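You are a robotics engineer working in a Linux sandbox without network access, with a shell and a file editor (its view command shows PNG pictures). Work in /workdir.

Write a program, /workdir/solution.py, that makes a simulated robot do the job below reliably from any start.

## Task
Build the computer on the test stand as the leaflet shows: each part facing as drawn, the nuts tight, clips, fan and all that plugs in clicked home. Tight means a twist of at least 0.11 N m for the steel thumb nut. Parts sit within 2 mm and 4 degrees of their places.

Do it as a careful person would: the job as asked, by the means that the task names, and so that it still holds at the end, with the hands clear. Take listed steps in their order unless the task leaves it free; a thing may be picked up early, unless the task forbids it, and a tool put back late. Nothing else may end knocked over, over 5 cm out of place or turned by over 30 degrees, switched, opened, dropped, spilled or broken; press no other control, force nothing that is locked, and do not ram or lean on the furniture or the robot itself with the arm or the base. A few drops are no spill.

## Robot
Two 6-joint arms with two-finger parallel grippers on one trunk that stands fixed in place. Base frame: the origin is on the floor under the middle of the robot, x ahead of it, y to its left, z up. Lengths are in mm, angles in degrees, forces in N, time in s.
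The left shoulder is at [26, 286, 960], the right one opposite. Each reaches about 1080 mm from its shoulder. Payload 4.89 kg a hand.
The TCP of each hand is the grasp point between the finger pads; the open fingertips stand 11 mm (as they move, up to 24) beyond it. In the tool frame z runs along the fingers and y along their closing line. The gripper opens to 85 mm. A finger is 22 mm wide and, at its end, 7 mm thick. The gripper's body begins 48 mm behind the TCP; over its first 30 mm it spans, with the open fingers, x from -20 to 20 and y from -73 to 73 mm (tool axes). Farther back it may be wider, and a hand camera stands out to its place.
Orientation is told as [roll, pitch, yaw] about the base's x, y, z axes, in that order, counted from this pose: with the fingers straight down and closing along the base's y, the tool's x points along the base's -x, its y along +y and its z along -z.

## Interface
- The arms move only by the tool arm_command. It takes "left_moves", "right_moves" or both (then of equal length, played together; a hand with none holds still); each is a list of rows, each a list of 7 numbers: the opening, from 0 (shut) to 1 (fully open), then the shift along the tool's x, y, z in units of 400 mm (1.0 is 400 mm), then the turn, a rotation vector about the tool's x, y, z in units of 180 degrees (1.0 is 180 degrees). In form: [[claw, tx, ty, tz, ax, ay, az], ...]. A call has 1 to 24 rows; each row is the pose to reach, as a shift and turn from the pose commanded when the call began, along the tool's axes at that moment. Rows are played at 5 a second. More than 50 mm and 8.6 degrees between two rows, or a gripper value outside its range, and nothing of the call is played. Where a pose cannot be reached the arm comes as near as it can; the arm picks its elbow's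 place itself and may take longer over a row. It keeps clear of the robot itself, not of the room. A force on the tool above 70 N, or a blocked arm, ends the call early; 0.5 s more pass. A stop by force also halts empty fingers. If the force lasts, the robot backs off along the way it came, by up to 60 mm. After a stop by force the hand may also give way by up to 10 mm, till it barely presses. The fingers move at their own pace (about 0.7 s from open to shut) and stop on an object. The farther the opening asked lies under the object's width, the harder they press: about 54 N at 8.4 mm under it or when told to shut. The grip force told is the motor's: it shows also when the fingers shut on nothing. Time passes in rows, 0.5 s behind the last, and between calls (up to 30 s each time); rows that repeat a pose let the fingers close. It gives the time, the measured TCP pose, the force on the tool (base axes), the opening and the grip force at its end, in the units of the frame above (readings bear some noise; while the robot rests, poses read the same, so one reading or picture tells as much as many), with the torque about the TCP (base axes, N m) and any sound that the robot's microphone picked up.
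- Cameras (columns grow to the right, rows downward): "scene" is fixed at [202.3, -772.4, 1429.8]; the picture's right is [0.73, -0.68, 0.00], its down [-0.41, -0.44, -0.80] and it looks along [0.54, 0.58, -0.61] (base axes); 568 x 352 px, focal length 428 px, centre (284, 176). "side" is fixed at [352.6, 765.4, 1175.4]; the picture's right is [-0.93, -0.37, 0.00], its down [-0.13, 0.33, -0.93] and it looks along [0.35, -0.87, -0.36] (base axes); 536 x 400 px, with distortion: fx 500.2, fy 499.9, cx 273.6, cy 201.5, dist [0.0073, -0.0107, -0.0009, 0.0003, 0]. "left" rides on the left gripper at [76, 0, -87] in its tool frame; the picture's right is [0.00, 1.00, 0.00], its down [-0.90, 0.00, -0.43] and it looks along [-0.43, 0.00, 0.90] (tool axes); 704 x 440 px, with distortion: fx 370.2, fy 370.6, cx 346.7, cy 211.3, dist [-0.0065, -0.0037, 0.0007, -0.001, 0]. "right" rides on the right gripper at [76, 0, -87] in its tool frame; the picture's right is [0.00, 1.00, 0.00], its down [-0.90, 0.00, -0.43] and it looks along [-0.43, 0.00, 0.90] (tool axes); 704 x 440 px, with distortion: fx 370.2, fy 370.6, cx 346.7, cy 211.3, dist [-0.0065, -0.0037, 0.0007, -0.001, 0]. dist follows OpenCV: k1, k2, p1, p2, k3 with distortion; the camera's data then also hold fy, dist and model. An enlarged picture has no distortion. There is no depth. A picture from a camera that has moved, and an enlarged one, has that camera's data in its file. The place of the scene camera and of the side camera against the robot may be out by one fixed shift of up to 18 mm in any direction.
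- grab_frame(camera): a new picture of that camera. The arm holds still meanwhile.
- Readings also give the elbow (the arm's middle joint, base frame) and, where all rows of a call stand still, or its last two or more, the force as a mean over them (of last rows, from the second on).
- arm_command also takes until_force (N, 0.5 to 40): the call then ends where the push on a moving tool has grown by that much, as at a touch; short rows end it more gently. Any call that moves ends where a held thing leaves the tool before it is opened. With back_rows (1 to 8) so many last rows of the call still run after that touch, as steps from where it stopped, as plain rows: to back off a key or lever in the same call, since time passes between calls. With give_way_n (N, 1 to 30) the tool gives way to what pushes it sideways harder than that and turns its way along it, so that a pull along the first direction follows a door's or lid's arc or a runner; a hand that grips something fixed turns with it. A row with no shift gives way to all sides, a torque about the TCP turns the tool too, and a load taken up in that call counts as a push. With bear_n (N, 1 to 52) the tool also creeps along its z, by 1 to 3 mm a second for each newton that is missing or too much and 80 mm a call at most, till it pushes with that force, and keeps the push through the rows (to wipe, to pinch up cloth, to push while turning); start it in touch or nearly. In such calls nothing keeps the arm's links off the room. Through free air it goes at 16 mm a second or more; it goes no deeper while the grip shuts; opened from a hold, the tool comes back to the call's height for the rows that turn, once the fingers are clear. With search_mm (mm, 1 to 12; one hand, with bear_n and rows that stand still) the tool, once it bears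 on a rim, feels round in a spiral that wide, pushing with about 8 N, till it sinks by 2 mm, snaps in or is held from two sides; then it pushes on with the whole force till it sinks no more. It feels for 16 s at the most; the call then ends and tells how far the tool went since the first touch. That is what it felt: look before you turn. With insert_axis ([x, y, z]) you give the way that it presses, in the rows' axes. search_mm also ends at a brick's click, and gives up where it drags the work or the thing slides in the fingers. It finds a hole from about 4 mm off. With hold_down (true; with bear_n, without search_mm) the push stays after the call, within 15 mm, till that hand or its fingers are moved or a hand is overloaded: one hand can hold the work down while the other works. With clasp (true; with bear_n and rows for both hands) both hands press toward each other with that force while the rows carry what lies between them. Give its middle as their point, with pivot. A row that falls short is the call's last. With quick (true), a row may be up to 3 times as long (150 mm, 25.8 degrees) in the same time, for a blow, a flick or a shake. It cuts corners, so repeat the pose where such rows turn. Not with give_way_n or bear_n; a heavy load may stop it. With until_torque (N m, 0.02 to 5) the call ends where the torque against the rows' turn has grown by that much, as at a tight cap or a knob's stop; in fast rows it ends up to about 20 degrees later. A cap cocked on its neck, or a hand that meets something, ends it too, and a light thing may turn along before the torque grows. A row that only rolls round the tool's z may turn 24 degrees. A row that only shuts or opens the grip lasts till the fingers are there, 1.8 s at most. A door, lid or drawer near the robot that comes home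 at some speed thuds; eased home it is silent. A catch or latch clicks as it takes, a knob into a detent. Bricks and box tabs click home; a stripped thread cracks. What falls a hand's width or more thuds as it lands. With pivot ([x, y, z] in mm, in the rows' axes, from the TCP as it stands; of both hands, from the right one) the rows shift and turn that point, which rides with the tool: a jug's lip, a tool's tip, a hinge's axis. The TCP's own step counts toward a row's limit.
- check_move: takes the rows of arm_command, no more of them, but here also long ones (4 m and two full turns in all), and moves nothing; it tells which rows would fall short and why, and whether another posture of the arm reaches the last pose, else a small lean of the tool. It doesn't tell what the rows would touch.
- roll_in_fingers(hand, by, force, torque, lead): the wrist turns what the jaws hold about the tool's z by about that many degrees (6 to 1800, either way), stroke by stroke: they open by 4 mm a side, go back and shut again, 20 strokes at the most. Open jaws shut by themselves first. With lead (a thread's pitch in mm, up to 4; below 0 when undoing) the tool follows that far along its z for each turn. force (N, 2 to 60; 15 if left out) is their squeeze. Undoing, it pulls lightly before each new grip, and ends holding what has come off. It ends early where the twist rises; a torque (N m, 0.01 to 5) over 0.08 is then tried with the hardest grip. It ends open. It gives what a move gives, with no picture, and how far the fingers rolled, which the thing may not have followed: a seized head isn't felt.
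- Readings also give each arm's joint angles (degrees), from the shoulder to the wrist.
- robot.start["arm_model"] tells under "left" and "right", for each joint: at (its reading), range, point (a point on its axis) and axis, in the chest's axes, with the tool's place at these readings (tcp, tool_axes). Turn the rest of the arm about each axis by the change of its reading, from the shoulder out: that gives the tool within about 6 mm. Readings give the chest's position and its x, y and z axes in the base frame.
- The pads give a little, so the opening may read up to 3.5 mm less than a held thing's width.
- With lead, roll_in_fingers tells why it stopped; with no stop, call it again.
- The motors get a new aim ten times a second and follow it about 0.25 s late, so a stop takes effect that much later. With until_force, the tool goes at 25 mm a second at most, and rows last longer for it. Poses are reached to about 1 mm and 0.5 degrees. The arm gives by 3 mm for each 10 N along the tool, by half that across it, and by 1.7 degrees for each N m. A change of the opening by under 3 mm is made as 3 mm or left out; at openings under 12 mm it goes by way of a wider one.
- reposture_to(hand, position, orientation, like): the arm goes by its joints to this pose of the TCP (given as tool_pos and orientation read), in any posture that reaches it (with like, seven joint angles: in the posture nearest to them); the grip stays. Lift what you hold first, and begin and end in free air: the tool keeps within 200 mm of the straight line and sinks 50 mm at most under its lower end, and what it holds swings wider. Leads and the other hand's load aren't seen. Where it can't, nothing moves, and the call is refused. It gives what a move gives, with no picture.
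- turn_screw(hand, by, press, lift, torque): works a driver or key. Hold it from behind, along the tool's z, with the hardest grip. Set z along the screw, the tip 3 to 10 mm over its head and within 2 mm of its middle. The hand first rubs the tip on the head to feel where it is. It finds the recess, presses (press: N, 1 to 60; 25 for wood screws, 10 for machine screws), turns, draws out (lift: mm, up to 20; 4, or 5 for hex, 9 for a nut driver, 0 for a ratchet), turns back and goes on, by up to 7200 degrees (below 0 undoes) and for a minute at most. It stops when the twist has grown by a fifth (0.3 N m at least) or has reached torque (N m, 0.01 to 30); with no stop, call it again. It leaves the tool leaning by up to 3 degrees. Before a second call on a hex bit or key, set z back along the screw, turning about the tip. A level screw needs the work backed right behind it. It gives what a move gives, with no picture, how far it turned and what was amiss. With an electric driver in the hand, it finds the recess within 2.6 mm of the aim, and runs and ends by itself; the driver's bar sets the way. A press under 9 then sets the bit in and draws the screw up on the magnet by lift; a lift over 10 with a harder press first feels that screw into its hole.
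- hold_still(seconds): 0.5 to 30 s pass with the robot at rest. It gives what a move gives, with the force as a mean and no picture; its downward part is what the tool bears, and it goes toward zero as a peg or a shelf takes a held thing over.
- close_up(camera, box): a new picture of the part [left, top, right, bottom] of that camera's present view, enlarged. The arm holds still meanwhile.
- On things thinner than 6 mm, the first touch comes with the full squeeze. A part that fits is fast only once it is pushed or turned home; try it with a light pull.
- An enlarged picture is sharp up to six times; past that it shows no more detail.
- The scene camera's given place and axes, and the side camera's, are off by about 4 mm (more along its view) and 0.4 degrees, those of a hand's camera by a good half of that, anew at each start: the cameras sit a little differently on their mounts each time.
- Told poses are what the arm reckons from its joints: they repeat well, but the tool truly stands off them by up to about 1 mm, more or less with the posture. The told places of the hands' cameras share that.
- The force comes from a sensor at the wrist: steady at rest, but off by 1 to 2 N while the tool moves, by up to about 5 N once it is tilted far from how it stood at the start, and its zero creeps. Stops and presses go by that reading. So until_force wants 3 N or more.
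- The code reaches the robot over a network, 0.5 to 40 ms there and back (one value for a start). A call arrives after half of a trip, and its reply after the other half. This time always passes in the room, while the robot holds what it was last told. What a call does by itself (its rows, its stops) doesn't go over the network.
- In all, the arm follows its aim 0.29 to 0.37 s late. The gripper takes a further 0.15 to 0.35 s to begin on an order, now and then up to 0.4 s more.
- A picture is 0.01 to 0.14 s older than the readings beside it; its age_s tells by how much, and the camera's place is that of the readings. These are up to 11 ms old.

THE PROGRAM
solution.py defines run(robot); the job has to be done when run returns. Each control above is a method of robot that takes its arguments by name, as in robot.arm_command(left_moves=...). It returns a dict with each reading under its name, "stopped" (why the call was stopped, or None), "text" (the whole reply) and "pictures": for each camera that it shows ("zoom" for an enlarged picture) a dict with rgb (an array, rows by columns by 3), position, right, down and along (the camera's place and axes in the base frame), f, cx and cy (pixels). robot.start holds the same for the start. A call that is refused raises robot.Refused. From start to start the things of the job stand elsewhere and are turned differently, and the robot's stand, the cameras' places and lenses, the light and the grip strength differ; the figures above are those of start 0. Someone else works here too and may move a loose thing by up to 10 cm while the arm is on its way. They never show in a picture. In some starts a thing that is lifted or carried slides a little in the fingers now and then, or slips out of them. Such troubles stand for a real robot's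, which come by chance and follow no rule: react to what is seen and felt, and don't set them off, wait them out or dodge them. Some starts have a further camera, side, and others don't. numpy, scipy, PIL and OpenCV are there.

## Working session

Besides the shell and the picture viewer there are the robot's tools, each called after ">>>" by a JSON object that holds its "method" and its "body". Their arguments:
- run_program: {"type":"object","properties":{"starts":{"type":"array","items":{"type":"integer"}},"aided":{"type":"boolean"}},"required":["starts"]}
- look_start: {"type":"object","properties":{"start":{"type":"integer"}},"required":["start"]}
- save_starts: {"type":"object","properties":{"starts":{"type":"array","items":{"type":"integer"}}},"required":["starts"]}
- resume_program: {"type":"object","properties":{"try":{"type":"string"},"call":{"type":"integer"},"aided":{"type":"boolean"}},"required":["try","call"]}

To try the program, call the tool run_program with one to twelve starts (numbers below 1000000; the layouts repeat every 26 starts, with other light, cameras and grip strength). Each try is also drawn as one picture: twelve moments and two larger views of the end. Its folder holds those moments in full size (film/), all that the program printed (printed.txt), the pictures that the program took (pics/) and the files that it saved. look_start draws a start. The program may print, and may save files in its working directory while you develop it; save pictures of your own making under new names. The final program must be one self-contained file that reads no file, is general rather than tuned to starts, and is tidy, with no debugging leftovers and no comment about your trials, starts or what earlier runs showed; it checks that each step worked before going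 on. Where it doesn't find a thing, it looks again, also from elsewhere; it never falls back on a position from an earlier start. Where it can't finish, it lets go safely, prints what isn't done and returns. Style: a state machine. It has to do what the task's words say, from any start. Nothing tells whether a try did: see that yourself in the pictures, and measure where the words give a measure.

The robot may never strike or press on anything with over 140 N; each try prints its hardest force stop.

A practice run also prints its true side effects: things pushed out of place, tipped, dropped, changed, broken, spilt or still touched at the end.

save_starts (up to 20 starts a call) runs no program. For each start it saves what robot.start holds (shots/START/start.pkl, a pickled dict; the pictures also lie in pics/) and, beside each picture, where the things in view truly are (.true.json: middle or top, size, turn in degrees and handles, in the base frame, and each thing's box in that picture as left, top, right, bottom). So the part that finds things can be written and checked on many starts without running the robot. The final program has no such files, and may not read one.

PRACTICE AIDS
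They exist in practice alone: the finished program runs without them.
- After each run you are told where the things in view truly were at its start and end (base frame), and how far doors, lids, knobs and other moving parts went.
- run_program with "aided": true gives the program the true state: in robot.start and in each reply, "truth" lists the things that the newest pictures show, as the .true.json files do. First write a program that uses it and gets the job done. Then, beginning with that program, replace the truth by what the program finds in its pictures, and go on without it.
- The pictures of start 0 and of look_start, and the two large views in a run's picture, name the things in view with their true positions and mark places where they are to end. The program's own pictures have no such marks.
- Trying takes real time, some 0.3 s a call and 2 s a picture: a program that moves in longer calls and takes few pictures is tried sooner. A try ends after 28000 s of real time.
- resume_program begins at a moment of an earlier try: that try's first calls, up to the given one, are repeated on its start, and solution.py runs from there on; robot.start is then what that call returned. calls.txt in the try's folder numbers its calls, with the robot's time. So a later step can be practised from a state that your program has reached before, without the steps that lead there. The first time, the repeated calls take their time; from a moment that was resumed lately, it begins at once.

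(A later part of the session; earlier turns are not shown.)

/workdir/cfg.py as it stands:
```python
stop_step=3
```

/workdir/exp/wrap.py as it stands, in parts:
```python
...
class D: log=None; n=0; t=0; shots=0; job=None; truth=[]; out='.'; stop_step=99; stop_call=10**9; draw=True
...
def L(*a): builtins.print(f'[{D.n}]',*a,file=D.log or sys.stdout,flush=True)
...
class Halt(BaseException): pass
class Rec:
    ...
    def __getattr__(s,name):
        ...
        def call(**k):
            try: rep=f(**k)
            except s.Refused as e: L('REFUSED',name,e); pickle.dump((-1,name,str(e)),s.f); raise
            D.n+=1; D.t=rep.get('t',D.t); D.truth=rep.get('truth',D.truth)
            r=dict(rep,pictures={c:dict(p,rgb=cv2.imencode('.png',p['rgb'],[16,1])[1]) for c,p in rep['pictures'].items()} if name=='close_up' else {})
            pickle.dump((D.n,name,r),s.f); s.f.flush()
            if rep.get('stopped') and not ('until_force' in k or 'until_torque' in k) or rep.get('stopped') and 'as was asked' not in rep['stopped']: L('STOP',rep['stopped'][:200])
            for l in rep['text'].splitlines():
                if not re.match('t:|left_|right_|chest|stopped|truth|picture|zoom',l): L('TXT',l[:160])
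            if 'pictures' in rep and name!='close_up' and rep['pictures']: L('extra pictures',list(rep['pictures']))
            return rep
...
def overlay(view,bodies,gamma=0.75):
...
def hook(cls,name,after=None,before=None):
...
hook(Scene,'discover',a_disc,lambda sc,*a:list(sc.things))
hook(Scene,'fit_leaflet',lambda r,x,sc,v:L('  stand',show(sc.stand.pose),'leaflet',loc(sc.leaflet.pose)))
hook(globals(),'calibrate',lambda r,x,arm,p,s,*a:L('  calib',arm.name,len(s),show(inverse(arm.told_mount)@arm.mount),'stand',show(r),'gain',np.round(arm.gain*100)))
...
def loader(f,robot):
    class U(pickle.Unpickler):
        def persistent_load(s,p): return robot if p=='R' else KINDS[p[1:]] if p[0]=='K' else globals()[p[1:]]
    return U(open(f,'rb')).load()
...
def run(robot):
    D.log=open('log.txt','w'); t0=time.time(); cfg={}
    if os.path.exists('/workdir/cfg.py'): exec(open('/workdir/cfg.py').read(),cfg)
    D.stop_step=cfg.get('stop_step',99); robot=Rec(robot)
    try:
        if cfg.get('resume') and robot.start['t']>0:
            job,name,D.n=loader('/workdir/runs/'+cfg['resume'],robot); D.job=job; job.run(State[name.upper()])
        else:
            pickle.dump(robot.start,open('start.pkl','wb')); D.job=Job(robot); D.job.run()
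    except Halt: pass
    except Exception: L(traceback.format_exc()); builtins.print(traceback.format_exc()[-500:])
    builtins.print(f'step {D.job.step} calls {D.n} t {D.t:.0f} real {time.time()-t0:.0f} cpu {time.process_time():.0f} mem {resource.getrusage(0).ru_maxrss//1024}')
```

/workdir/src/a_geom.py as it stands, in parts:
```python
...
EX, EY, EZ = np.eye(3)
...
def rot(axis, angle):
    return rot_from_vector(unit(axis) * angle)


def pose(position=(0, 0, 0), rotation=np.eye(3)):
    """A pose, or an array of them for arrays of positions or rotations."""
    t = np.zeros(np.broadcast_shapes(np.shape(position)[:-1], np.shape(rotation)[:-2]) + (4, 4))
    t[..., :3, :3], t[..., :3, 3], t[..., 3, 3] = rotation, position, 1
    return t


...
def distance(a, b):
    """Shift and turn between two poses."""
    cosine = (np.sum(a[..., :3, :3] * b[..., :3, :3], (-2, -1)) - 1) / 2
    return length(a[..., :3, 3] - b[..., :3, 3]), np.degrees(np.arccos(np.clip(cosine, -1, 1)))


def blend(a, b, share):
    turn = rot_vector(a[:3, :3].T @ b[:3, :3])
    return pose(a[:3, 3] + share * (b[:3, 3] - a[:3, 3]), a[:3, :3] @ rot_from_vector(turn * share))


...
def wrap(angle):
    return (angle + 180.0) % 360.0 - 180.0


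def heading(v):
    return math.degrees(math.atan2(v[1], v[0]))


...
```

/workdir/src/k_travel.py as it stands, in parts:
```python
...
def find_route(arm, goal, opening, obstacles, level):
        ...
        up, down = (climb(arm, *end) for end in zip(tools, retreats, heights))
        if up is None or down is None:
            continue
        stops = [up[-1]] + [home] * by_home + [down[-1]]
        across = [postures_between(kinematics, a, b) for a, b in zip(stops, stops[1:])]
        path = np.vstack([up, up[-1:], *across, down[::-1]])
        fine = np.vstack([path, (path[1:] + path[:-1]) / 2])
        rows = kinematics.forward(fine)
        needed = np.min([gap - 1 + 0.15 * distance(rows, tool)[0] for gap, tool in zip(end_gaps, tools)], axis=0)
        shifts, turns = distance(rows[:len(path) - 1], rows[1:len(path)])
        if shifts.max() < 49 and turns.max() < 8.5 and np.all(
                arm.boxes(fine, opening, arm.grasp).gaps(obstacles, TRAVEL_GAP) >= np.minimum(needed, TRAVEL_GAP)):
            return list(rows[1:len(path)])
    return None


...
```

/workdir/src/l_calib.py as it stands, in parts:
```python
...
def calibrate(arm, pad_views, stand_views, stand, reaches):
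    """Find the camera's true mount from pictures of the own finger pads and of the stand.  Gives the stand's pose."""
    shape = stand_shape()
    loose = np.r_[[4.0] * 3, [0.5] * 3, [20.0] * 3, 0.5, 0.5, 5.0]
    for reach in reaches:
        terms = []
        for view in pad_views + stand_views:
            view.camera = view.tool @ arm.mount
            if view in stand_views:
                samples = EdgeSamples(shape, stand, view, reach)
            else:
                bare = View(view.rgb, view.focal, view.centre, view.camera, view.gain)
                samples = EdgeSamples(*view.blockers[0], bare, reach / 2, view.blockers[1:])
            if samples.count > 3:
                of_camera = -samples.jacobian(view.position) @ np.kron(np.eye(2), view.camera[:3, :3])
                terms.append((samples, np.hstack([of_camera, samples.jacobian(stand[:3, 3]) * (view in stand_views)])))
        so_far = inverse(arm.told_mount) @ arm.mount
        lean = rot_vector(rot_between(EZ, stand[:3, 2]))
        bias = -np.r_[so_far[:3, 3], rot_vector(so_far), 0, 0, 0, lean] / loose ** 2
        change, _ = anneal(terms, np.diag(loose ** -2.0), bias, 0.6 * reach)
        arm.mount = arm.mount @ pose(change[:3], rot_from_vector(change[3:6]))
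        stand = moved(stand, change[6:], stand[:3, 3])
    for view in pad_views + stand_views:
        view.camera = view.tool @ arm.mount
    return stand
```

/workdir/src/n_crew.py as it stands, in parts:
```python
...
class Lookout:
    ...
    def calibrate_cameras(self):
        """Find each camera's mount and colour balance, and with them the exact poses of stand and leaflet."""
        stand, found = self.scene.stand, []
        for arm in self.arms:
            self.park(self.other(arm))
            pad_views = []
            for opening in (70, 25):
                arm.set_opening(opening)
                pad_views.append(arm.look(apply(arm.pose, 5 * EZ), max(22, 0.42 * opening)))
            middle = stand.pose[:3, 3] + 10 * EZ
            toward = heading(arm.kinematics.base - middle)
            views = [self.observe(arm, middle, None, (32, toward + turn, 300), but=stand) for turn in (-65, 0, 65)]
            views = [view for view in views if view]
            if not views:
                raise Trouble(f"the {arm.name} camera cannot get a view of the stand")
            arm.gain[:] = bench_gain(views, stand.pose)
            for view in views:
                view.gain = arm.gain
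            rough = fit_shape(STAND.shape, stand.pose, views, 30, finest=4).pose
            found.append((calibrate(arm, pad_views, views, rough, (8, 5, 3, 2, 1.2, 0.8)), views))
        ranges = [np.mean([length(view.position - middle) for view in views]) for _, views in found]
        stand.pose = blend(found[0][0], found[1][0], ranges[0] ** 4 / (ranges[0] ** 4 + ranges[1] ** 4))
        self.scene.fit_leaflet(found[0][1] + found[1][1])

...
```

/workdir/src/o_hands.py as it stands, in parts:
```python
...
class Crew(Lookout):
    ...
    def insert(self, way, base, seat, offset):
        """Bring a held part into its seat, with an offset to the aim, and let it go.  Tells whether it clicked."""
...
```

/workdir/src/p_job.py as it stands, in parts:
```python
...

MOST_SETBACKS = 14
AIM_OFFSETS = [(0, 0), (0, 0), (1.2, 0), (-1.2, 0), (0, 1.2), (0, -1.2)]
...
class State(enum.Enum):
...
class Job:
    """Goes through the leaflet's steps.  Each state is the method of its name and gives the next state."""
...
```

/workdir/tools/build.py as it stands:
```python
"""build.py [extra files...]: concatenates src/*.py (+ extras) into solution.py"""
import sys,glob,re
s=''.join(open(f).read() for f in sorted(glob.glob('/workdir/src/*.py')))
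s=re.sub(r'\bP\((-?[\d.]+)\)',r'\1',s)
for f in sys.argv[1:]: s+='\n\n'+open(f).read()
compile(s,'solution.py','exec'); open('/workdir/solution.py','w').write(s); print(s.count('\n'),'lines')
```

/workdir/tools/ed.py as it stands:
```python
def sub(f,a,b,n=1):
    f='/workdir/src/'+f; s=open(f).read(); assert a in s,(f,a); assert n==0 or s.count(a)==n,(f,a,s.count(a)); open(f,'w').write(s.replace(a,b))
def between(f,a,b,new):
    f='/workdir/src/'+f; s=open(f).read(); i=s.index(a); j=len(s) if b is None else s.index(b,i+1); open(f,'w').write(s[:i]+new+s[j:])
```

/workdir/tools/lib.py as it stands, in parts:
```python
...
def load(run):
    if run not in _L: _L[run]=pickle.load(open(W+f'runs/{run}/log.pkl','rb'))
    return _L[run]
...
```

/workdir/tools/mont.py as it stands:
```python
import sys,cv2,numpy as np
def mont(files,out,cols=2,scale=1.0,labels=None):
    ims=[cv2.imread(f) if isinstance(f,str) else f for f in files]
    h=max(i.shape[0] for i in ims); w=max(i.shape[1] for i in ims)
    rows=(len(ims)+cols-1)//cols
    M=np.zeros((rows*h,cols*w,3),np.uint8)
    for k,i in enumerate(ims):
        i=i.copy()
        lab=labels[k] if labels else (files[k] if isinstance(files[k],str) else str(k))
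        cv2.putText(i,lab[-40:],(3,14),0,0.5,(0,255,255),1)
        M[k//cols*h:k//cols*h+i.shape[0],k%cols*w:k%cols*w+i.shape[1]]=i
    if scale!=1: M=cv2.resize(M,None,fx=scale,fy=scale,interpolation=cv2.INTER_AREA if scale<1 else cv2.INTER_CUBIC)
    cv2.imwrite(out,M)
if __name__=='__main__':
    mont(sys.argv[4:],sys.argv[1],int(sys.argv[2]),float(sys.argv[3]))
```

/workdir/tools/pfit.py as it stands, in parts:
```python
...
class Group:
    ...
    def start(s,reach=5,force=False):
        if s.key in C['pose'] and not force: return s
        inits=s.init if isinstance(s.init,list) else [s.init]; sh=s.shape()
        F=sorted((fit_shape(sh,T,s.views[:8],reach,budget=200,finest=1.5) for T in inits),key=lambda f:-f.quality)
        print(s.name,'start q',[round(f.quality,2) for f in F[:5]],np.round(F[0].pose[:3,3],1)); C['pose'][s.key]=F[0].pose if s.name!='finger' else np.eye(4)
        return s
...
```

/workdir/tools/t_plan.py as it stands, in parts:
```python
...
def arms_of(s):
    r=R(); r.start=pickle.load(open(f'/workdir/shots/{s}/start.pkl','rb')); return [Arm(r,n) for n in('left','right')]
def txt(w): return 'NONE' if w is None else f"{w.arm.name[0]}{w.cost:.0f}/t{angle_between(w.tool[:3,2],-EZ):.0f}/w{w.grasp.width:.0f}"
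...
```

```bash
cd /workdir; sed -i "s/'t:|left_|right_|chest|stopped|truth|picture|zoom',l)/'t:|left_|right_|chest|stopped|truth|picture|zoom|(left|right) joints|[\\\\d.]+ times',l)/" exp/wrap.py; grep -v "TXT" runs/028_start0/log.txt | cut -c1-900; grep TXT runs/028_start0/log.txt | grep -v "joints\|times" | head
```

```text
[0] CALIBRATE  step 0 t=0 cpu=1 
[27]   calib left 3 [ 0.7 -0.9  0.2][ 0.  -0.1  0.2] stand [ 864.  -120.4  740.1][  0.3   0.2 -90. ] gain [127. 135. 138.]
[39]   calib right 3 [-1.4  0.7  1.4][-0.5  0.2 -0.1] stand [ 864.6 -119.4  740.1][  0.4   0.3 -89.9] gain [116. 128. 135.]
[39]   stand [ 864.3 -119.9  740.1][  0.4   0.2 -90. ] leaflet [-17.1 132.2   1.9][58.7 -0.7 -0.7]
[39] SURVEY  step 0 t=68 cpu=4 
[81]   discovered [('mainboard', 0.51, [-382, -29, 25]), ('rack', 0.75, [275, -7, 9]), ('block', 0.85, [-284, -159, 7]), ('graphics card', 0.66, [434, -145, 10]), ('network card', 0.72, [341, 164, 5]), ('diagnostic card', 0.75, [-58, -163, 6]), ('cooler', 0.66, [47, -178, 21]), ('fan', 0.69, [334, -188, 9]), ('memory module', 0.58, [371, 25, 24]), ('memory module', 0.48, [333, 26, 25]), ('power module', 0.48, [418, 59, 7]), ('storage stick', 0.56, [178, -168, 10]), ('processor', 0.44, [-140, -165, 18]), ('cooler clip', 0.91, [-279, -226, 6]), ('cooler clip', 0.87, [22, -57, 13]), ('coin cell', 0.55, [233, -65, 25]), ('beeper', 0.61, [-144, 105, 5]), ('thumb nut', 0.81, [-234, -227, 5]), ('thumb nut', 0.78, [-16, -237, 8]), ('thumb nut', 0.73, [-418, -215, 5]), ('thumb nut', 0.71, [-58, -232, 7])] missing []
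[81]   discovered [] missing []
[81]   discovered [] missing []
[81] CHOOSE  step 0 t=146 cpu=13 
[81] LOCATE cooler clip step 0 t=146 cpu=13 
[85]   relocate cooler clip True 0.94 [ 38.6 -53.6  12.7][ 88.9 -77.6 -77.9] moved [ 0.2  0.3 -0.6] err [0.4 0.1 0.4]
[85]   way_aside r7/t0/w13 in part [20.3  0.  16.5][180.  90.   0.] 0.5s
[85] PICK cooler clip step 0 t=159 cpu=13 
[87]   pregrasp [0.  0.2 0.3] open 27.0
[88]   settle [-0.1  0.6 -0.1] [0.1 0.  0.1]
[89]   feel {'until_force': 6} False [-0.3  0.5  0.1] F [0.3 0.4 0.3]
[90]   grips True 12.7 13.0
[91]   grips True 12.7 13.0
[91] CARRY cooler clip step 0 t=171 cpu=13 
[91] PUT_DOWN cooler clip step 0 t=171 cpu=14 r7/t0/w13 in part [20.3  0.  16.5][180.  90.   0.]
[93]   feel {'until_force': 4.0} True [-0.6  0.6  7.3] F [-0.2 -0.2  0.9]
[96] CHOOSE cooler clip step 0 t=182 cpu=14 
[96] LOCATE mainboard step 0 t=182 cpu=14 
[102]   relocate mainboard True 0.61 [-381.4  -28.7   12.7][   1.4    5.  -175.9] moved [ 0.2  0.4 -0.1] err [-0.3 -0.5  0.7]
[102]   way_to_seat l12/t21/w22 in part [ 25.  -14.1  27.7][180. -20.  90.] 0.3s
[102] PICK mainboard step 0 t=197 cpu=14 
[104]   pregrasp [ 0.5  0.3 -0.6] open 36.1
[105]   settle [ 0.4 -0.6 -0.1] [-0.3  0.   0. ]
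[106]   feel {'until_force': 6} False [ 0.7 -0.8  1.8] F [-1.  -0.9  4.3]
[107]   grips True 21.9 22.1
[108]   grips True 21.9 22.1
[108] CARRY mainboard step 0 t=210 cpu=15 
[108] INSERT mainboard step 0 t=210 cpu=15 l4/t20/w22 in part [ 25.  -14.1  27.7][180. -20.  90.]
[108] >> insert: there is no clear way for the left arm
[108] RECOVER mainboard step 0 t=210 cpu=15 
[109] CARRY mainboard step 0 t=212 cpu=15 
[109] INSERT mainboard step 0 t=212 cpu=15 l4/t20/w22 in part [ 25.  -14.1  27.7][180. -20.  90.]
[109] >> insert: there is no clear way for the left arm
[109] RECOVER mainboard step 0 t=212 cpu=15 
[110] CARRY mainboard step 0 t=213 cpu=15 
[110] INSERT mainboard step 0 t=213 cpu=15 l4/t20/w22 in part [ 25.  -14.1  27.7][180. -20.  90.]
[110] >> insert: there is no clear way for the left arm
[110] RECOVER mainboard step 0 t=213 cpu=15 
[111] CARRY mainboard step 0 t=215 cpu=15 
[111] INSERT mainboard step 0 t=215 cpu=15 l4/t20/w22 in part [ 25.  -14.1  27.7][180. -20.  90.]
[111] >> insert: there is no clear way for the left arm
[111] RECOVER mainboard step 0 t=215 cpu=15 
[112] CARRY mainboard step 0 t=217 cpu=15 
[112] INSERT mainboard step 0 t=217 cpu=15 l4/t20/w22 in part [ 25.  -14.1  27.7][180. -20.  90.]
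[112] >> insert: there is no clear way for the left arm
[112] RECOVER mainboard step 0 t=217 cpu=15 
[113] CARRY mainboard step 0 t=219 cpu=15 
[113] INSERT mainboard step 0 t=219 cpu=15 l4/t20/w22 in part [ 25.  -14.1  27.7][180. -20.  90.]
[113] >> insert: there is no clear way for the left arm
[113] RECOVER mainboard step 0 t=219 cpu=15 
[114] CARRY mainboard step 0 t=221 cpu=15 
[114] >> carry: there is no free spot for the mainboard
[114] RECOVER mainboard step 0 t=221 cpu=15 
[115] CARRY mainboard step 0 t=223 cpu=15 
[115] >> carry: there is no free spot for the mainboard
[115] RECOVER mainboard step 0 t=223 cpu=15 
[115] CARRY mainboard step 0 t=223 cpu=15 
[115] >> carry: there is no free spot for the mainboard
[115] RECOVER mainboard step 0 t=223 cpu=15 
[115] CARRY mainboard step 0 t=223 cpu=15 
[115] >> carry: there is no free spot for the mainboard
[115] RECOVER mainboard step 0 t=223 cpu=16 
[115] CARRY mainboard step 0 t=223 cpu=16 
[115] >> carry: there is no free spot for the mainboard
[115] RECOVER mainboard step 0 t=223 cpu=16 
[115] CARRY mainboard step 0 t=223 cpu=16 
[115] >> carry: there is no free spot for the mainboard
[115] RECOVER mainboard step 0 t=223 cpu=16 
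[115] CARRY mainboard step 0 t=223 cpu=16 
[115] >> carry: there is no free spot for the mainboard
[115] RECOVER mainboard step 0 t=223 cpu=16 
[115] CARRY mainboard step 0 t=223 cpu=16 
[115] >> carry: there is no free spot for the mainboard
[115] RECOVER mainboard step 0 t=223 cpu=16 
[115] CARRY mainboard step 0 t=223 cpu=16 
[115] >> carry: there is no free spot for the mainboard
[115] FINISH mainboard step 0 t=223 cpu=16 
[115] >> not done: mainboard, thumb nut, thumb nut, thumb nut, thumb nut, processor, storage stick, cooler, cooler clip, cooler clip, fan, memory module, memory module, power module, network card, graphics card, diagnostic card, beeper, coin cell
```

```bash
cd /workdir; cat > tools/ck.py <<'EOF'
"""loads the current sources + wrap; ck(run,call) gives the job at the last checkpoint <= call with a replaying robot"""
import glob,re,sys,os,pickle
W='/workdir/'
for f in sorted(glob.glob(W+'src/*.py'))+[W+'exp/wrap.py']: exec(compile(open(f).read(),f,'exec'))
sys.path.insert(0,W+'tools')
from mont import mont
print=builtins.print
def rundir(run): return W+'runs/'+run if '_' in str(run) else sorted(glob.glob(W+f'runs/*_start{run}'))[-1]
class Replay:
    class Refused(Exception): pass
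    def __init__(s,d,n):
        s.R=[]; f=open(d+'/replies.pkl','rb')
        try:
            while 1:
                r=pickle.load(f)
                if r[0]>n or (r[0]<0 and s.R): s.R.append(r)
        except (EOFError,pickle.UnpicklingError): pass
        if os.path.exists(d+'/start.pkl'): s.start=pickle.load(open(d+'/start.pkl','rb'))
    def __getattr__(s,name):
        def call(**k):
            if not s.R or s.R[0][1]!=name: L('replay ends at',name); raise Halt()
            n,_,r=s.R.pop(0)
            if n<0: raise s.Refused(r)
            D.n=n; D.truth=r.get('truth',D.truth); D.t=r.get('t',D.t)
            return dict(r,pictures={c:dict(p,rgb=cv2.imdecode(p['rgb'],1)) for c,p in r['pictures'].items()})
        return call
def ck(run,call=10**6,name=''):
    d=rundir(run); D.out='/tmp'; F=[f for f in sorted(glob.glob(d+f'/ck/*{name}.pkl')) if int(os.path.basename(f)[:4])<=call]
    if not F:
        D.job=Job(Replay(d,0)); D.n=0; return D.job,State.CALIBRATE
    F=sorted(F,key=os.path.getmtime); n=int(os.path.basename(F[-1])[:4]); job,name,D.n=loader(F[-1],Replay(d,n)); D.job=job
    return job,State[name.upper()]
def replay(run,call,until,name=''):
    job,st=ck(run,call,name); D.stop_call=until
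    try: job.run(st)
    except Halt: pass
    return job
if __name__=='__main__': replay(sys.argv[1],int(sys.argv[2]),int(sys.argv[3]))
EOF
python - <<'EOF'
import sys; sys.path.insert(0,'tools')
from ed import *
sub('k_travel.py','gap - 1 + 0.15 * distance(rows, tool)[0] for','gap - 1 + 0.2 * np.maximum(distance(rows, tool)[0] - 50, 0) for')
sub('l_calib.py','[20.0] * 3, 0.5, 0.5, 5.0]','[20.0] * 3, 0.05, 0.05, 5.0]')
sub('n_crew.py','''        stand.pose = blend(found[0][0], found[1][0], ranges[0] ** 4 / (ranges[0] ** 4 + ranges[1] ** 4))
''','''        mean = blend(found[0][0], found[1][0], ranges[0] ** 4 / (ranges[0] ** 4 + ranges[1] ** 4))
        stand.pose = pose(mean[:3, 3], rot(EZ, heading(mean[:3, 0])))
''')
EOF
cat > /tmp/t.py <<'EOF'
exec(open('/workdir/tools/ck.py').read())
V=[]
hook(Scene,'fit_leaflet',lambda r,x,sc,v:V.extend(v))
job=replay('028_start0',0,39)
mont([overlay(v,[job.scene.leaflet.body,job.scene.stand.body]) for v in V],W+'v/a.png',2,1)
EOF
OMP_NUM_THREADS=1 python /tmp/t.py
```

```text
/workdir/exp/wrap.py:24: SyntaxWarning: invalid escape sequence '\d'
  if not re.match('t:|left_|right_|chest|stopped|truth|picture|zoom|(left|right) joints|[\d.]+ times',l): L('TXT',l[:160])
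Traceback (most recent call last):
  File "/tmp/t.py", line 1, in <module>
    exec(open('/workdir/tools/ck.py').read())
    ~~~~^^^^^^^^^^^^^^^^^^^^^^^^^^^^^^^^^^^^^
  File "<string>", line 38, in <module>
IndexError: list index out of range
```

View /workdir/v/a.png

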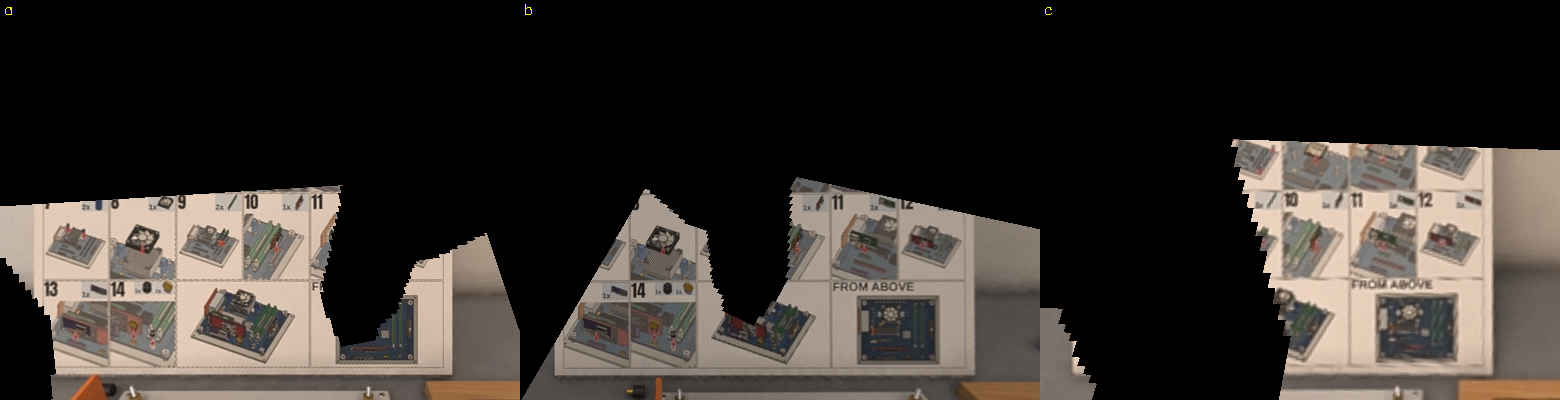

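```bash
cd /workdir; sed -i "s/re.match('t:|/re.match(r't:|/" exp/wrap.py; sed -i "s/^if __name__=='__main__': replay/if sys.argv[0].endswith('ck.py'): replay/" tools/ck.py; OMP_NUM_THREADS=1 python /tmp/t.py
```

```text
[0] CALIBRATE  step 0 t=0 cpu=0 
[27]   calib left 3 [ 0.7 -0.9  0.2][ 0.  -0.1  0.1] stand [ 864.  -120.4  740.2][  0.    0.  -90.1] gain [127. 135. 138.]
[39]   calib right 3 [-1.4  0.7  1.5][-0.5  0.2 -0.1] stand [ 864.6 -119.4  740.2][  0.   0. -90.] gain [116. 128. 135.]
[39]   stand [ 864.3 -119.9  740.2][  0.   0. -90.] leaflet [-17.1 132.2   2.6][58.6 -0.5 -0.6]
[39] SURVEY  step 0 t=68 cpu=3 
```

View /workdir/v/a.png

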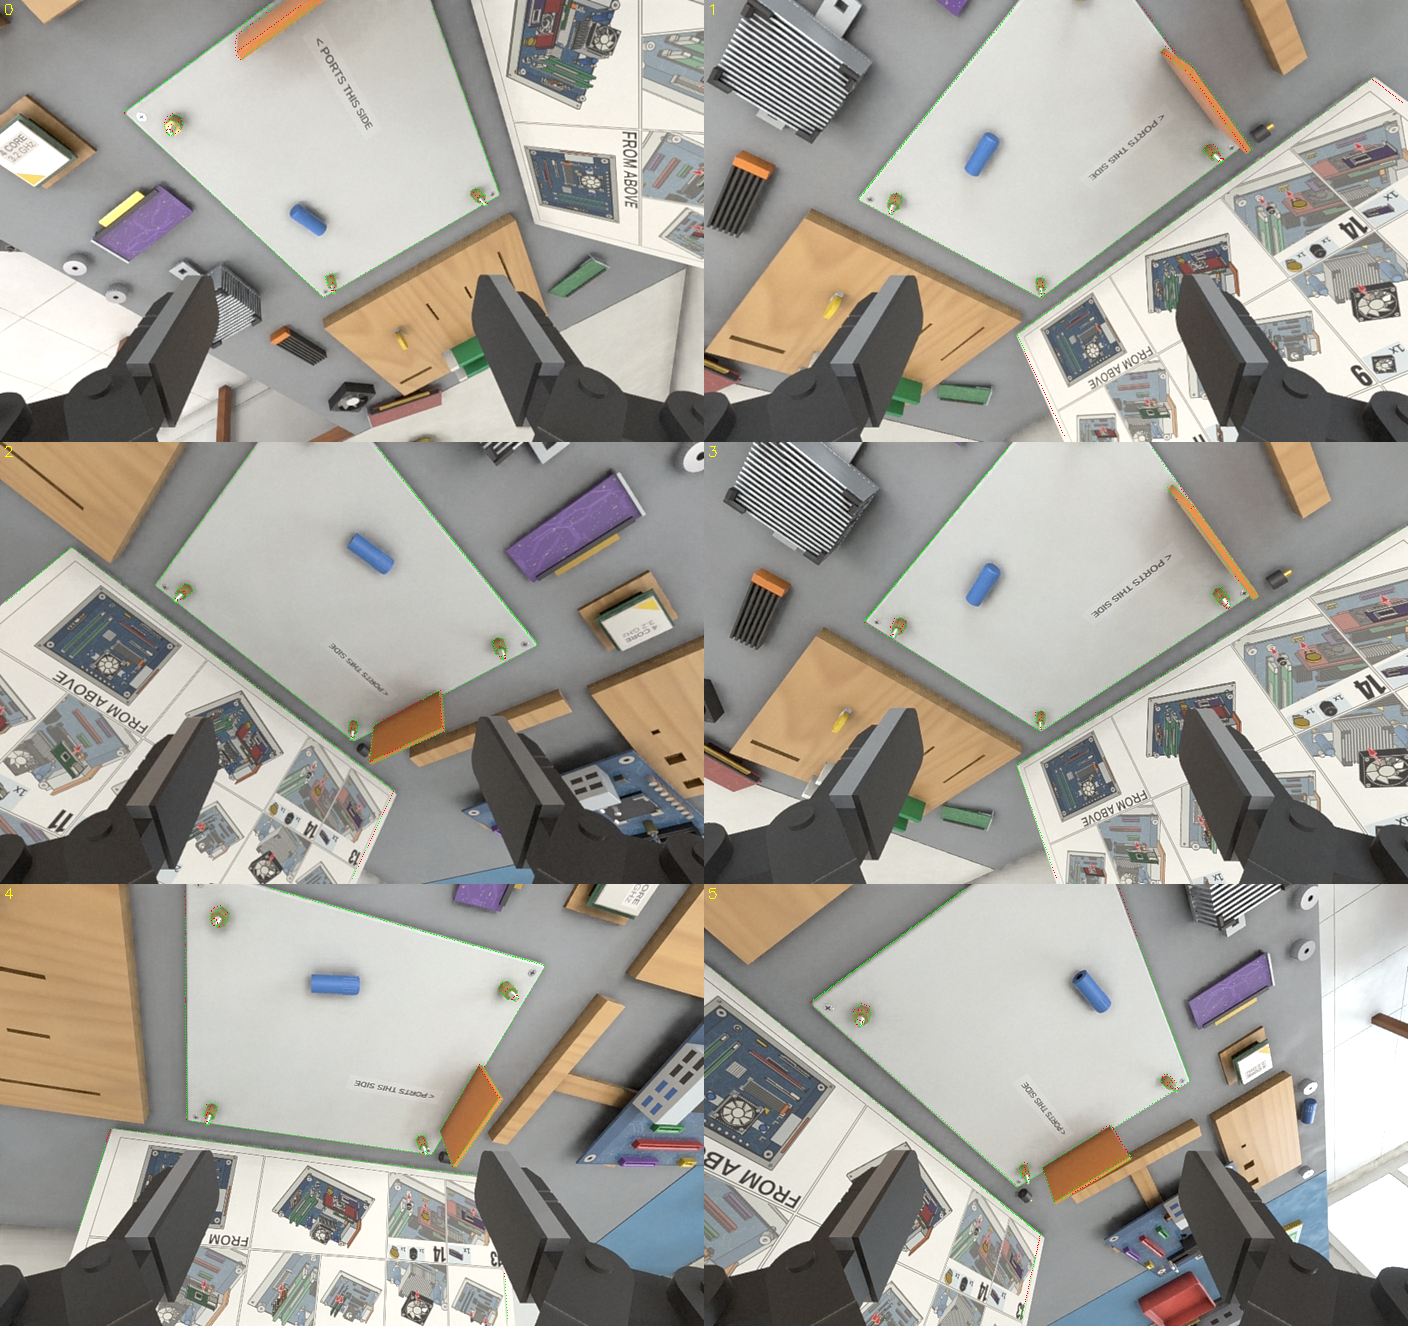

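```bash
cd /workdir; echo "stop_step=99" > cfg.py; python - <<'EOF'
import sys; sys.path.insert(0,'tools')
from ed import *
sub('p_job.py','MOST_SETBACKS = 14','MOST_SETBACKS = 12')
EOF
python tools/build.py exp/wrap.py
```

```text
2896 lines
```

>>> {"method": "run_program", "body": {"starts": [0,2]}}

```text
start 0: the program ran to its end; ended at 948 s after 422 calls; force stops 0; side effects: none; picture: runs/029_start0/film.png
truly, at the start (base frame, mm): mainboard middle [836.0, 263.0, 766.0], turned 94.0 degrees; processor middle [699.0, 20.0, 756.0], turned 1.0 degrees; finned cooler middle [685.0, -168.0, 758.0], turned 89.0 degrees; steel thumb nut middle [649.0, 299.0, 745.0], turned 78.0 degrees; steel thumb nut middle [627.0, -105.0, 745.0], turned 45.0 degrees; steel thumb nut middle [637.0, 115.0, 745.0], turned 32.0 degrees; steel thumb nut middle [632.0, -62.0, 745.0], turned 166.0 degrees; storage stick middle [693.0, -298.0, 745.0], turned -86.0 degrees; cooler clip middle [807.0, -142.0, 752.0], turned 101.0 degrees; cooler clip middle [638.0, 160.0, 746.0], turned 169.0 degrees; cooler fan middle [676.0, -454.0, 747.0], turned 30.0 degrees; desktop memory module middle [890.0, -453.0, 764.0], turned -90.0 degrees; desktop memory module middle [890.0, -491.0, 764.0], turned -90.0 degrees; power module middle [924.0, -538.0, 745.0], turned -109.0 degrees; network card middle [1029.0, -461.0, 744.0], turned -151.0 degrees; graphics card middle [719.0, -553.0, 748.0], turned -20.0 degrees
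truly, at the end (base frame, mm): mainboard middle [864.0, -120.0, 773.0], turned -90.0 degrees; processor middle [699.0, 20.0, 756.0], turned 1.0 degrees; finned cooler middle [685.0, -168.0, 758.0], turned 89.0 degrees; steel thumb nut middle [649.0, 299.0, 745.0], turned 78.0 degrees; steel thumb nut middle [948.0, -17.0, 766.0], turned -123.0 degrees; steel thumb nut middle [637.0, 115.0, 745.0], turned 32.0 degrees; steel thumb nut middle [782.0, -17.0, 765.0], turned 50.0 degrees; storage stick middle [693.0, -298.0, 745.0], turned -86.0 degrees; cooler clip middle [730.0, 92.0, 759.0], turned 119.0 degrees; cooler clip middle [638.0, 160.0, 746.0], turned 169.0 degrees; cooler fan middle [676.0, -454.0, 747.0], turned 30.0 degrees; desktop memory module middle [890.0, -453.0, 764.0], turned -90.0 degrees; desktop memory module middle [890.0, -491.0, 764.0], turned -90.0 degrees; power module middle [924.0, -538.0, 745.0], turned -109.0 degrees; network card middle [1029.0, -461.0, 744.0], turned -151.0 degrees; graphics card middle [719.0, -553.0, 748.0], turned -20.0 degrees
in run
    pickle.dump(robot.start,open('start.pkl','wb')); D.job=Job(robot); D.job.run()
                                                                       ~~~~~~~~~^^
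  File "solution.py", line 2570, in run
    state = getattr(self, state.name.lower())()
  File "solution.py", line 2822, in g
    r=f(*a,**k)
  File "solution.py", line 2725, in check
    for arm in [self.way.arm] * bool(self.way) + [None]:
                ^^^^^^^^^^^^
AttributeError: 'NoneType' object has no attribute 'arm'

step 2 calls 422 t 948 real 1002 cpu 19 mem 263

start 2: the program ran to its end; ended at 636 s after 311 calls; force stops 0; side effects: none; picture: runs/029_start2/film.png
truly, at the start (base frame, mm): mainboard middle [885.0, 155.0, 769.0], turned -90.0 degrees; processor middle [690.0, 4.0, 756.0], turned -3.0 degrees; finned cooler middle [663.0, -100.0, 758.0], turned -90.0 degrees; steel thumb nut middle [887.0, -117.0, 751.0], turned 159.0 degrees; steel thumb nut middle [767.0, 187.0, 745.0], turned -64.0 degrees; steel thumb nut middle [684.0, 327.0, 745.0], turned -120.0 degrees; steel thumb nut middle [627.0, 28.0, 745.0], turned 48.0 degrees; storage stick middle [701.0, -306.0, 745.0], turned -92.0 degrees; cooler clip middle [750.0, 29.0, 746.0], turned 65.0 degrees; cooler clip middle [768.0, 233.0, 746.0], turned -136.0 degrees; cooler fan middle [675.0, -208.0, 747.0], turned 158.0 degrees; desktop memory module middle [890.0, -453.0, 764.0], turned -90.0 degrees; desktop memory module middle [890.0, -491.0, 764.0], turned -90.0 degrees; power module middle [662.0, -407.0, 745.0], turned 160.0 degrees; network card middle [670.0, -545.0, 744.0], turned 176.0 degrees; graphics card middle [816.0, -142.0, 754.0], turned 93.0 degrees
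truly, at the end (base frame, mm): mainboard middle [864.0, -120.0, 773.0], turned -90.0 degrees; processor middle [690.0, 4.0, 756.0], turned -3.0 degrees; finned cooler middle [663.0, -100.0, 758.0], turned -90.0 degrees; steel thumb nut middle [887.0, -117.0, 751.0], turned 159.0 degrees; steel thumb nut middle [767.0, 187.0, 745.0], turned -64.0 degrees; steel thumb nut middle [684.0, 327.0, 745.0], turned -120.0 degrees; steel thumb nut middle [782.0, -17.0, 765.0], turned 56.0 degrees; storage stick middle [701.0, -306.0, 745.0], turned -92.0 degrees; cooler clip middle [750.0, 29.0, 746.0], turned 65.0 degrees; cooler clip middle [768.0, 233.0, 746.0], turned -136.0 degrees; cooler fan middle [675.0, -208.0, 747.0], turned 158.0 degrees; desktop memory module middle [890.0, -453.0, 764.0], turned -90.0 degrees; desktop memory module middle [890.0, -491.0, 764.0], turned -90.0 degrees; power module middle [662.0, -407.0, 745.0], turned 160.0 degrees; network card middle [670.0, -545.0, 744.0], turned 176.0 degrees; graphics card middle [893.0, -340.0, 762.0], turned 0.0 degrees
in run
    pickle.dump(robot.start,open('start.pkl','wb')); D.job=Job(robot); D.job.run()
                                                                       ~~~~~~~~~^^
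  File "solution.py", line 2570, in run
    state = getattr(self, state.name.lower())()
  File "solution.py", line 2822, in g
    r=f(*a,**k)
  File "solution.py", line 2725, in check
    for arm in [self.way.arm] * bool(self.way) + [None]:
                ^^^^^^^^^^^^
AttributeError: 'NoneType' object has no attribute 'arm'

step 1 calls 310 t 636 real 602 cpu 37 mem 269
```

```bash
cd /workdir; sed -n '/LOCATE mainboard/,$p' runs/029_start0/log.txt | cut -c1-200 | head -120; echo ======; sed -n '/INSERT thumb/,$p' runs/029_start2/log.txt | cut -c1-200 | head -40; grep -n ">>\|missing" runs/029_start2/log.txt | cut -c1-100
```

```text
[96] LOCATE mainboard step 0 t=182 cpu=12 
[102]   relocate mainboard True 0.63 [-381.5  -28.8   13.8][   1.     4.9 -175.9] moved [-0.   0.3  0.4] err 
[102]   way_to_seat l12/t22/w22 in part [ 25.  -14.1  27.7][180. -20.  90.] 0.3s
[102] PICK mainboard step 0 t=197 cpu=13 
[104]   pregrasp [ 0.3  0.2 -0.5] open 36.1
[105]   settle [ 0.1 -0.2  0.5] [0.  0.1 0.1]
[106]   feel {'until_force': 6} False [ 0.4 -0.7  2.3] F [-1.5  0.5  4. ]
[107]   grips True 21.9 22.1
[108]   grips True 21.9 22.1
[108] CARRY mainboard step 0 t=210 cpu=13 
[108] INSERT mainboard step 0 t=210 cpu=13 l4/t20/w22 in part [ 25.  -14.1  27.7][180. -20.  90.]
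[116]   register [0. 0. 0.] [0. 0. 0.]
[116]   register [0.2 0.1 0.6] [-0.2  0.4  0. ]
[116]   register [ 0.2 -0.1  0.6] [-0.2  0.3  0. ]
[116]   held 3 0.55 change in tool [ 0.7 -0.9 -1.2] [-0.2 -0.2  0. ]
[117]   settle [-0.5  0.1 -0.3] [-0.1  0.   0.2]
[118]   feel {'until_force': 4.0} True [0.2 0.1 5.1] F [ 1.3  0.7 -1.7]
[118]   touch at [0.2 0.1 1.1] F [ 1.3  0.7 -1.7]
[119]     at [0.4 0.1 1.1] [-0.  -0.4  0.2] F [2.3 0.6 0.4]
[120]     at [0.4 0.1 1. ] [-0.  -0.5  0.1] F [2.8 0.2 2. ]
[121]     at [ 0.6 -0.   1.1] [-0.  -0.4  0.1] F [ 1.   1.1 -1.2]
[121]   left 1.0 F [ 1.   1.1 -1.2]
[123] CHECK mainboard step 0 t=241 cpu=14 
[124]   register [0.1 0.4 0.4] [-0.1 -0.1 -0. ]
[124]   seat error [0.9 0.3 0.2]
[124] >> mainboard fitted
[124] SEARCH  step 1 t=241 cpu=15 
[129]   discovered [('board rest', 0.74, [-257, -11, 7])] missing []
[129] CHOOSE  step 1 t=253 cpu=15 
[129] LOCATE thumb nut step 1 t=253 cpu=15 
[134]   relocate thumb nut True 0.90 [ -58.5 -231.9   -0. ][ 0.3  0.1 85.6] moved [-0.4  0.4 -0.8] err 
[134]   way_to_seat r11/t0/w16 in part [-0.   0.  27.1][180.   0.   0.] 0.5s
[134] PICK thumb nut step 1 t=267 cpu=16 
[136]   pregrasp [0.1 0.2 0.3] open 30.0
[137]   settle [ 0.  -0.7  0.2] [-0.2 -0.1  0.1]
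[138]   feel {'until_force': 6} False [-0.1 -0.6 -0.3] F [ 0.8 -0.2  0. ]
[139]   grips True 15.7 16.0
[140]   grips True 15.7 16.0
[140] CARRY thumb nut step 1 t=278 cpu=16 
[140] INSERT thumb nut step 1 t=278 cpu=16 r3/t0/w16 in part [-0.   0.  27.1][180.   0.   0.]
[145]   register [ 0.1 -0.1  0.1] [0.  0.2 0. ]
[145]   register [ 0.2  0.5 -0.3] [ 0.1 -0.1  0.1]
[145]   held 2 0.71 change in tool [ 0.1  0.  -0.5] [0.  0.1 0.4]
[148]   settle [-0.1 -0.1  0.3] [ 0.  -0.2  0.2]
[149]   feel {'until_force': 4.0} True [ 0.3 -0.2  4.6] F [0.8 0.2 0.2]
[152] TIGHTEN thumb nut step 1 t=303 cpu=16 
[152]   strokes left 5.6 270 tilt 0
[152]   strokes right 5.5 270 tilt 0
[155]   register [-0.5 -1.1  0.3] [ 0.2 -0.2  0. ]
[156]   settle [-0.1 -0.3  0.6] [ 0.1  0.1 -0.1]
[157]   feel {'until_force': 6} False [-0.3  0.   0.1] F [ 0.3 -0.2  0. ]
[180] STOP stopped in row 15 (right hand): the torque grew by the amount asked; the commanded pose is now the measured one
[180]   stroke 8 {'until_torque': 0.12} True short 25 op 14.9
[182]   grips True 15.9 16.0
[183] STOP stopped in row 10 (right hand): the torque grew by the amount asked; the commanded pose is now the measured one
[183]   stroke 1 {'until_torque': 0.3} True short 32 op 14.9
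[185] CHECK thumb nut step 1 t=406 cpu=16 
[186]   register [-0.2 -0.7  0.7] [ 0.1 -0.2  0. ]
[186]   seat error [0.4 0.5 1.1]
[186] >> thumb nut fitted
[186] CHOOSE  step 2 t=406 cpu=17 
[186] LOCATE thumb nut step 2 t=406 cpu=17 
[190]   relocate thumb nut True 0.91 [ -15.8 -237.4    0.4][ 0.4 -0.2 82.8] moved [-0.2  0.3 -0.3] err 
[190]   way_to_seat l17/t20/w16 in part [-0.6  0.  30. ][180.  20. 180.] 0.2s
[190] PICK thumb nut step 2 t=415 cpu=17 
[194]   pregrasp [ 0.3 -0.5 -0.1] open 30.0
[195]   settle [-0.3 -0.1  0.1] [-0.   0.1  0.1]
[196]   feel {'until_force': 6} False [-0.4 -0.   0.3] F [1.  0.7 1.2]
[197]   grips True 14.9 16.0
[198]   grips True 14.9 16.0
[198] CARRY thumb nut step 2 t=435 cpu=17 
[198] INSERT thumb nut step 2 t=435 cpu=17 l4/t20/w16 in part [-0.6  0.  30. ][180.  20. 180.]
[203]   register [-0.7  1.2  0.5] [0.  0.1 0. ]
[203]   register [ 0.3 -0.4 -0.2] [-0.3 -0.2 -0.2]
[203]   held 2 0.61 change in tool [-1.1 -0.1  2.9] [ 0.1 -0.4  0.1]
[206]   settle [ 0.4 -0.1 -0.3] [0.  0.3 0. ]
[207]   feel {'until_force': 4.0} True [1.2 0.1 2.9] F [1.5 1.1 1.6]
[210] TIGHTEN thumb nut step 2 t=460 cpu=18 
[210]   strokes left 20.3 30 tilt 20
[210]   strokes right inf 30 tilt 0
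[212]   register [0.1 1.1 0.2] [ 0.1 -0.   0.1]
[213]   settle [ 0.6 -0.2 -0. ] [-0.  -0.1  0. ]
[214]   feel {'until_force': 6} False [ 0.7 -0.   0.5] F [0.6 0.8 0.8]
[420] >> tighten: the nut does not get tight
[420] RECOVER thumb nut step 2 t=944 cpu=19 
[422] CHECK thumb nut step 2 t=948 cpu=19 
[422] Traceback (most recent call last):
  File "solution.py", line 2893, in run
    pickle.dump(robot.start,open('start.pkl','wb')); D.job=Job(robot); D.job.run()
                                                                       ~~~~~~~~~^^
  File "solution.py", line 2570, in run
    state = getattr(self, state.name.lower())()
  File "solution.py", line 2822, in g
    r=f(*a,**k)
  File "solution.py", line 2725, in check
    for arm in [self.way.arm] * bool(self.way) + [None]:
                ^^^^^^^^^^^^
AttributeError: 'NoneType' object has no attribute 'arm'

======
[268] INSERT thumb nut step 1 t=522 cpu=37 r3/t0/w16 in part [-0.   0.  27.1][180.   0.   0.]
[273]   register [0.4 0.4 0.2] [0.1 0.1 0. ]
[273]   register [ 0.9 -0.2  0.3] [ 0.3  0.1 -0. ]
[273]   held 2 0.71 change in tool [0.3 0.  0.4] [0.2 0.3 0.4]
[274]   settle [ 0.3 -0.2  0.5] [-0.2  0.1  0. ]
[275]   feel {'until_force': 4.0} True [0.8 0.6 3.8] F [0.9 0.9 0.2]
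[278] TIGHTEN thumb nut step 1 t=542 cpu=37 
[278]   strokes left 5.6 270 tilt 0
[278]   strokes right 5.5 270 tilt 0
[281]   register [ 1.5 -0.4  0.8] [ 0.2 -0.   0. ]
[282]   settle [ 0.2 -0.7  0.1] [-0.1 -0.2 -0. ]
[283]   feel {'until_force': 6} False [ 0.4  0.  -0.5] F [0.8 0.9 0.5]
[306] STOP stopped in row 15 (right hand): the torque grew by the amount asked; the commanded pose is now the measured one
[306]   stroke 8 {'until_torque': 0.12} True short 21 op 14.8
[306] REFUSED arm_command row 4 steps farther than a row can; nothing moved
[308] >> tighten: row 4 steps farther than a row can; nothing moved
[308] RECOVER thumb nut step 1 t=632 cpu=37 
[310] CHECK thumb nut step 1 t=636 cpu=37 
[310] Traceback (most recent call last):
  File "solution.py", line 2893, in run
    pickle.dump(robot.start,open('start.pkl','wb')); D.job=Job(robot); D.job.run()
                                                                       ~~~~~~~~~^^
  File "solution.py", line 2570, in run
    state = getattr(self, state.name.lower())()
  File "solution.py", line 2822, in g
    r=f(*a,**k)
  File "solution.py", line 2725, in check
    for arm in [self.way.arm] * bool(self.way) + [None]:
                ^^^^^^^^^^^^
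AttributeError: 'NoneType' object has no attribute 'arm'

6:[81]   discovered [('mainboard', 0.49, [-275, 21, 29]), ('rack', 0.61, [275, -7, 7]), ('block', 0.
7:[81]   discovered [('diagnostic card', 0.23, [399, -23, 7]), ('thumb nut', 0.38, [162, 116, 10])] 
8:[81]   discovered [] missing []
15:[93]   discovered [] missing ['memory module']
21:[108]   discovered [('thumb nut', 0.68, [90, 158, 38])] missing ['memory module']
24:[146]   discovered [('memory module', 0.21, [333, 54, 22])] missing []
28:[154]   discovered [] missing ['memory module']
31:[193]   discovered [] missing ['memory module']
54:[220] >> pick: the fingers met something on their way
82:[249] >> mainboard fitted
84:[254]   discovered [('board rest', 0.72, [-274, 20, 6])] missing ['memory module']
111:[308] >> tighten: row 4 steps farther than a row can; nothing moved
```

```bash
cd /workdir; sed -n '6,66p' runs/029_start2/log.txt | cut -c1-170 | grep -v "settle\|grips\|CHOOSE"; sed -n 6p runs/029_start2/log.txt; ls runs/029_start2/o | head -30 | tr '\n' ' '
```

```text
[81]   discovered [('mainboard', 0.49, [-275, 21, 29]), ('rack', 0.61, [275, -7, 7]), ('block', 0.87, [-285, -159, 6]), ('graphics card', 0.51, [22, -48, 12]), ('network 
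[81]   discovered [('diagnostic card', 0.23, [399, -23, 7]), ('thumb nut', 0.38, [162, 116, 10])] missing []
[81]   discovered [] missing []
[85]   relocate diagnostic card True 0.58 [416.  -25.8   1.4][ 48.    1.9 -97.8] moved [-0.4 -0.5  6. ] err 
[85]   relocate memory module False 0.43 [372.   25.3   6.2][-0.2 -0.2 -0. ] moved [0. 0. 0.] err 
[89]   relocate memory module False 0.37 [333.5  25.3   6.3][-0.4  0.8  0. ] moved [0. 0. 0.] err 
[89] SEARCH  step 0 t=173 cpu=19 
[93]   discovered [] missing ['memory module']
[98]   relocate processor True 0.84 [-123.9 -174.2   12.7][-0.7  1.5 87.1] moved [-0.4  0.3 -0.1] err 
[103]   relocate thumb nut False 0.38 [161.6 120.8  12. ][171.5 -65.4 -80.1] moved [0. 0. 0.] err 
[103] SEARCH  step 0 t=212 cpu=21 
[108]   discovered [('thumb nut', 0.68, [90, 158, 38])] missing ['memory module']
[108] SEARCH  step 0 t=221 cpu=22 
[146]   discovered [('memory module', 0.21, [333, 54, 22])] missing []
[150]   relocate memory module False 0.21 [332.7  54.2   6.9][   0.5   -0.4 -179.9] moved [0. 0. 0.] err 
[150] SEARCH  step 0 t=291 cpu=26 
[154]   discovered [] missing ['memory module']
[154] SEARCH  step 0 t=299 cpu=27 
[193]   discovered [] missing ['memory module']
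[193] LOCATE graphics card step 0 t=360 cpu=30 
[197]   relocate graphics card True 0.58 [ 22.8 -77.2  18.7][  90.8    1.  -176.7] moved [-0.7  0.4  1.8] err 
[197]   way_aside r7/t1/w57 in part [-2.5 11.9 28.7][ -90.    0. -180.] 0.6s
[197] PICK graphics card step 0 t=370 cpu=30 
[199]   pregrasp [ 0.2  0.2 -0.5] open 71.4
[201]   feel {'until_force': 6} False [-0.5 -0.6 -0. ] F [0.6 0.6 0. ]
[203] CARRY graphics card step 0 t=382 cpu=31 
[203] PUT_DOWN graphics card step 0 t=382 cpu=31 r29/t0/w57 in part [-2.5 11.9 28.7][ -90.    0. -180.]
[205]   feel {'until_force': 4.0} True [-0.3  1.1  9.2] F [ 1.  -0.3  0.1]
[208] LOCATE mainboard step 0 t=393 cpu=31 
[213]   relocate mainboard True 0.49 [-274.7   20.6   16.4][ 0.  -0.1  0. ] moved [ 0.1 -0.2 -0.1] err 
[213]   relocate thumb nut True 0.63 [-306.1  -97.8   -0.7][-2.7  2.2 88.3] moved [-1.3  0.2  0.6] err 
[213]   way_to_seat l11/t20/w22 in part [ 25.  -16.8  27.8][180.  20. -90.] 0.3s
[213] PICK mainboard step 0 t=408 cpu=32 
[215]   pregrasp [-0.6 -0.2 -0.5] open 36.1
[217]   feel {'until_force': 6} True [-0.8  0.2  3. ] F [ 0.6  0.6 -0.1]
[220] >> pick: the fingers met something on their way
[220] RECOVER mainboard step 0 t=422 cpu=33 
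[222] LOCATE mainboard step 0 t=426 cpu=33 
[226]   relocate mainboard True 0.49 [-274.8   20.9   16.5][ 0.1 -0.2  0.1] moved [0.2 0.1 0. ] err 
[226]   way_to_seat l13/t20/w22 in part [ 25.  -16.8  27.8][180. -20.  90.] 0.0s
[226] PICK mainboard step 0 t=433 cpu=34 
[229]   pregrasp [-0.4  0.8 -0.5] open 36.1
[231]   feel {'until_force': 6} False [0.1 1.4 1.6] F [1.5 1.1 0.9]
[233] CARRY mainboard step 0 t=451 cpu=34 
[81]   discovered [('mainboard', 0.49, [-275, 21, 29]), ('rack', 0.61, [275, -7, 7]), ('block', 0.87, [-285, -159, 6]), ('graphics card', 0.51, [22, -48, 12]), ('network card', 0.65, [425, -195, 2]), ('cooler', 0.7, [-20, -201, 20]), ('fan', 0.57, [88, -189, 6]), ('memory module', 0.43, [372, 25, 22]), ('memory module', 0.37, [334, 25, 22]), ('power module', 0.54, [287, -203, 4]), ('storage stick', 0.54, [187, -160, 7]), ('processor', 0.41, [-124, -174, 15]), ('cooler clip', 0.82, [-353, -96, 7]), ('cooler clip', 0.74, [-148, -114, 7]), ('coin cell', 0.44, [233, -65, 23]), ('beeper', 0.61, [-206, -98, 6]), ('thumb nut', 0.71, [-447, -180, 4]), ('thumb nut', 0.64, [-148, -237, 4]), ('thumb nut', 0.63, [-306, -96, 4]), ('thumb nut', 0.27, [-175, 171, 10])] missing ['diagnostic card']
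0085_01_loc_diagnostic_card.jpg 0085_02_loc_memory_module.jpg 0089_03_loc_memory_module.jpg 0093_04_search.jpg 0098_05_loc_processor.jpg 0103_06_loc_thumb_nut.jpg 0108_07_search.jpg 0150_08_loc_memory_module.jpg 0154_09_search.jpg 0197_10_loc_graphics_card.jpg 0199_11_pre_graphics_card.jpg 0213_12_loc_mainboard.jpg 0213_13_loc_thumb_nut.jpg 0215_14_pre_mainboard.jpg 0226_15_loc_mainboard.jpg 0229_16_pre_mainboard.jpg 0240_17_held_mainboard.jpg 0249_18_seat_mainboard.jpg 0254_19_search.jpg 0258_20_loc_thumb_nut.jpg 0262_21_pre_thumb_nut.jpg 0273_22_held_thumb_nut.jpg 
```

```bash
cd /workdir/runs/029_start2/o; python /workdir/tools/mont.py /workdir/v/a.png 1 0.9 0085_01* 0089_03* 0215_14*
```

```text
(no output)
```

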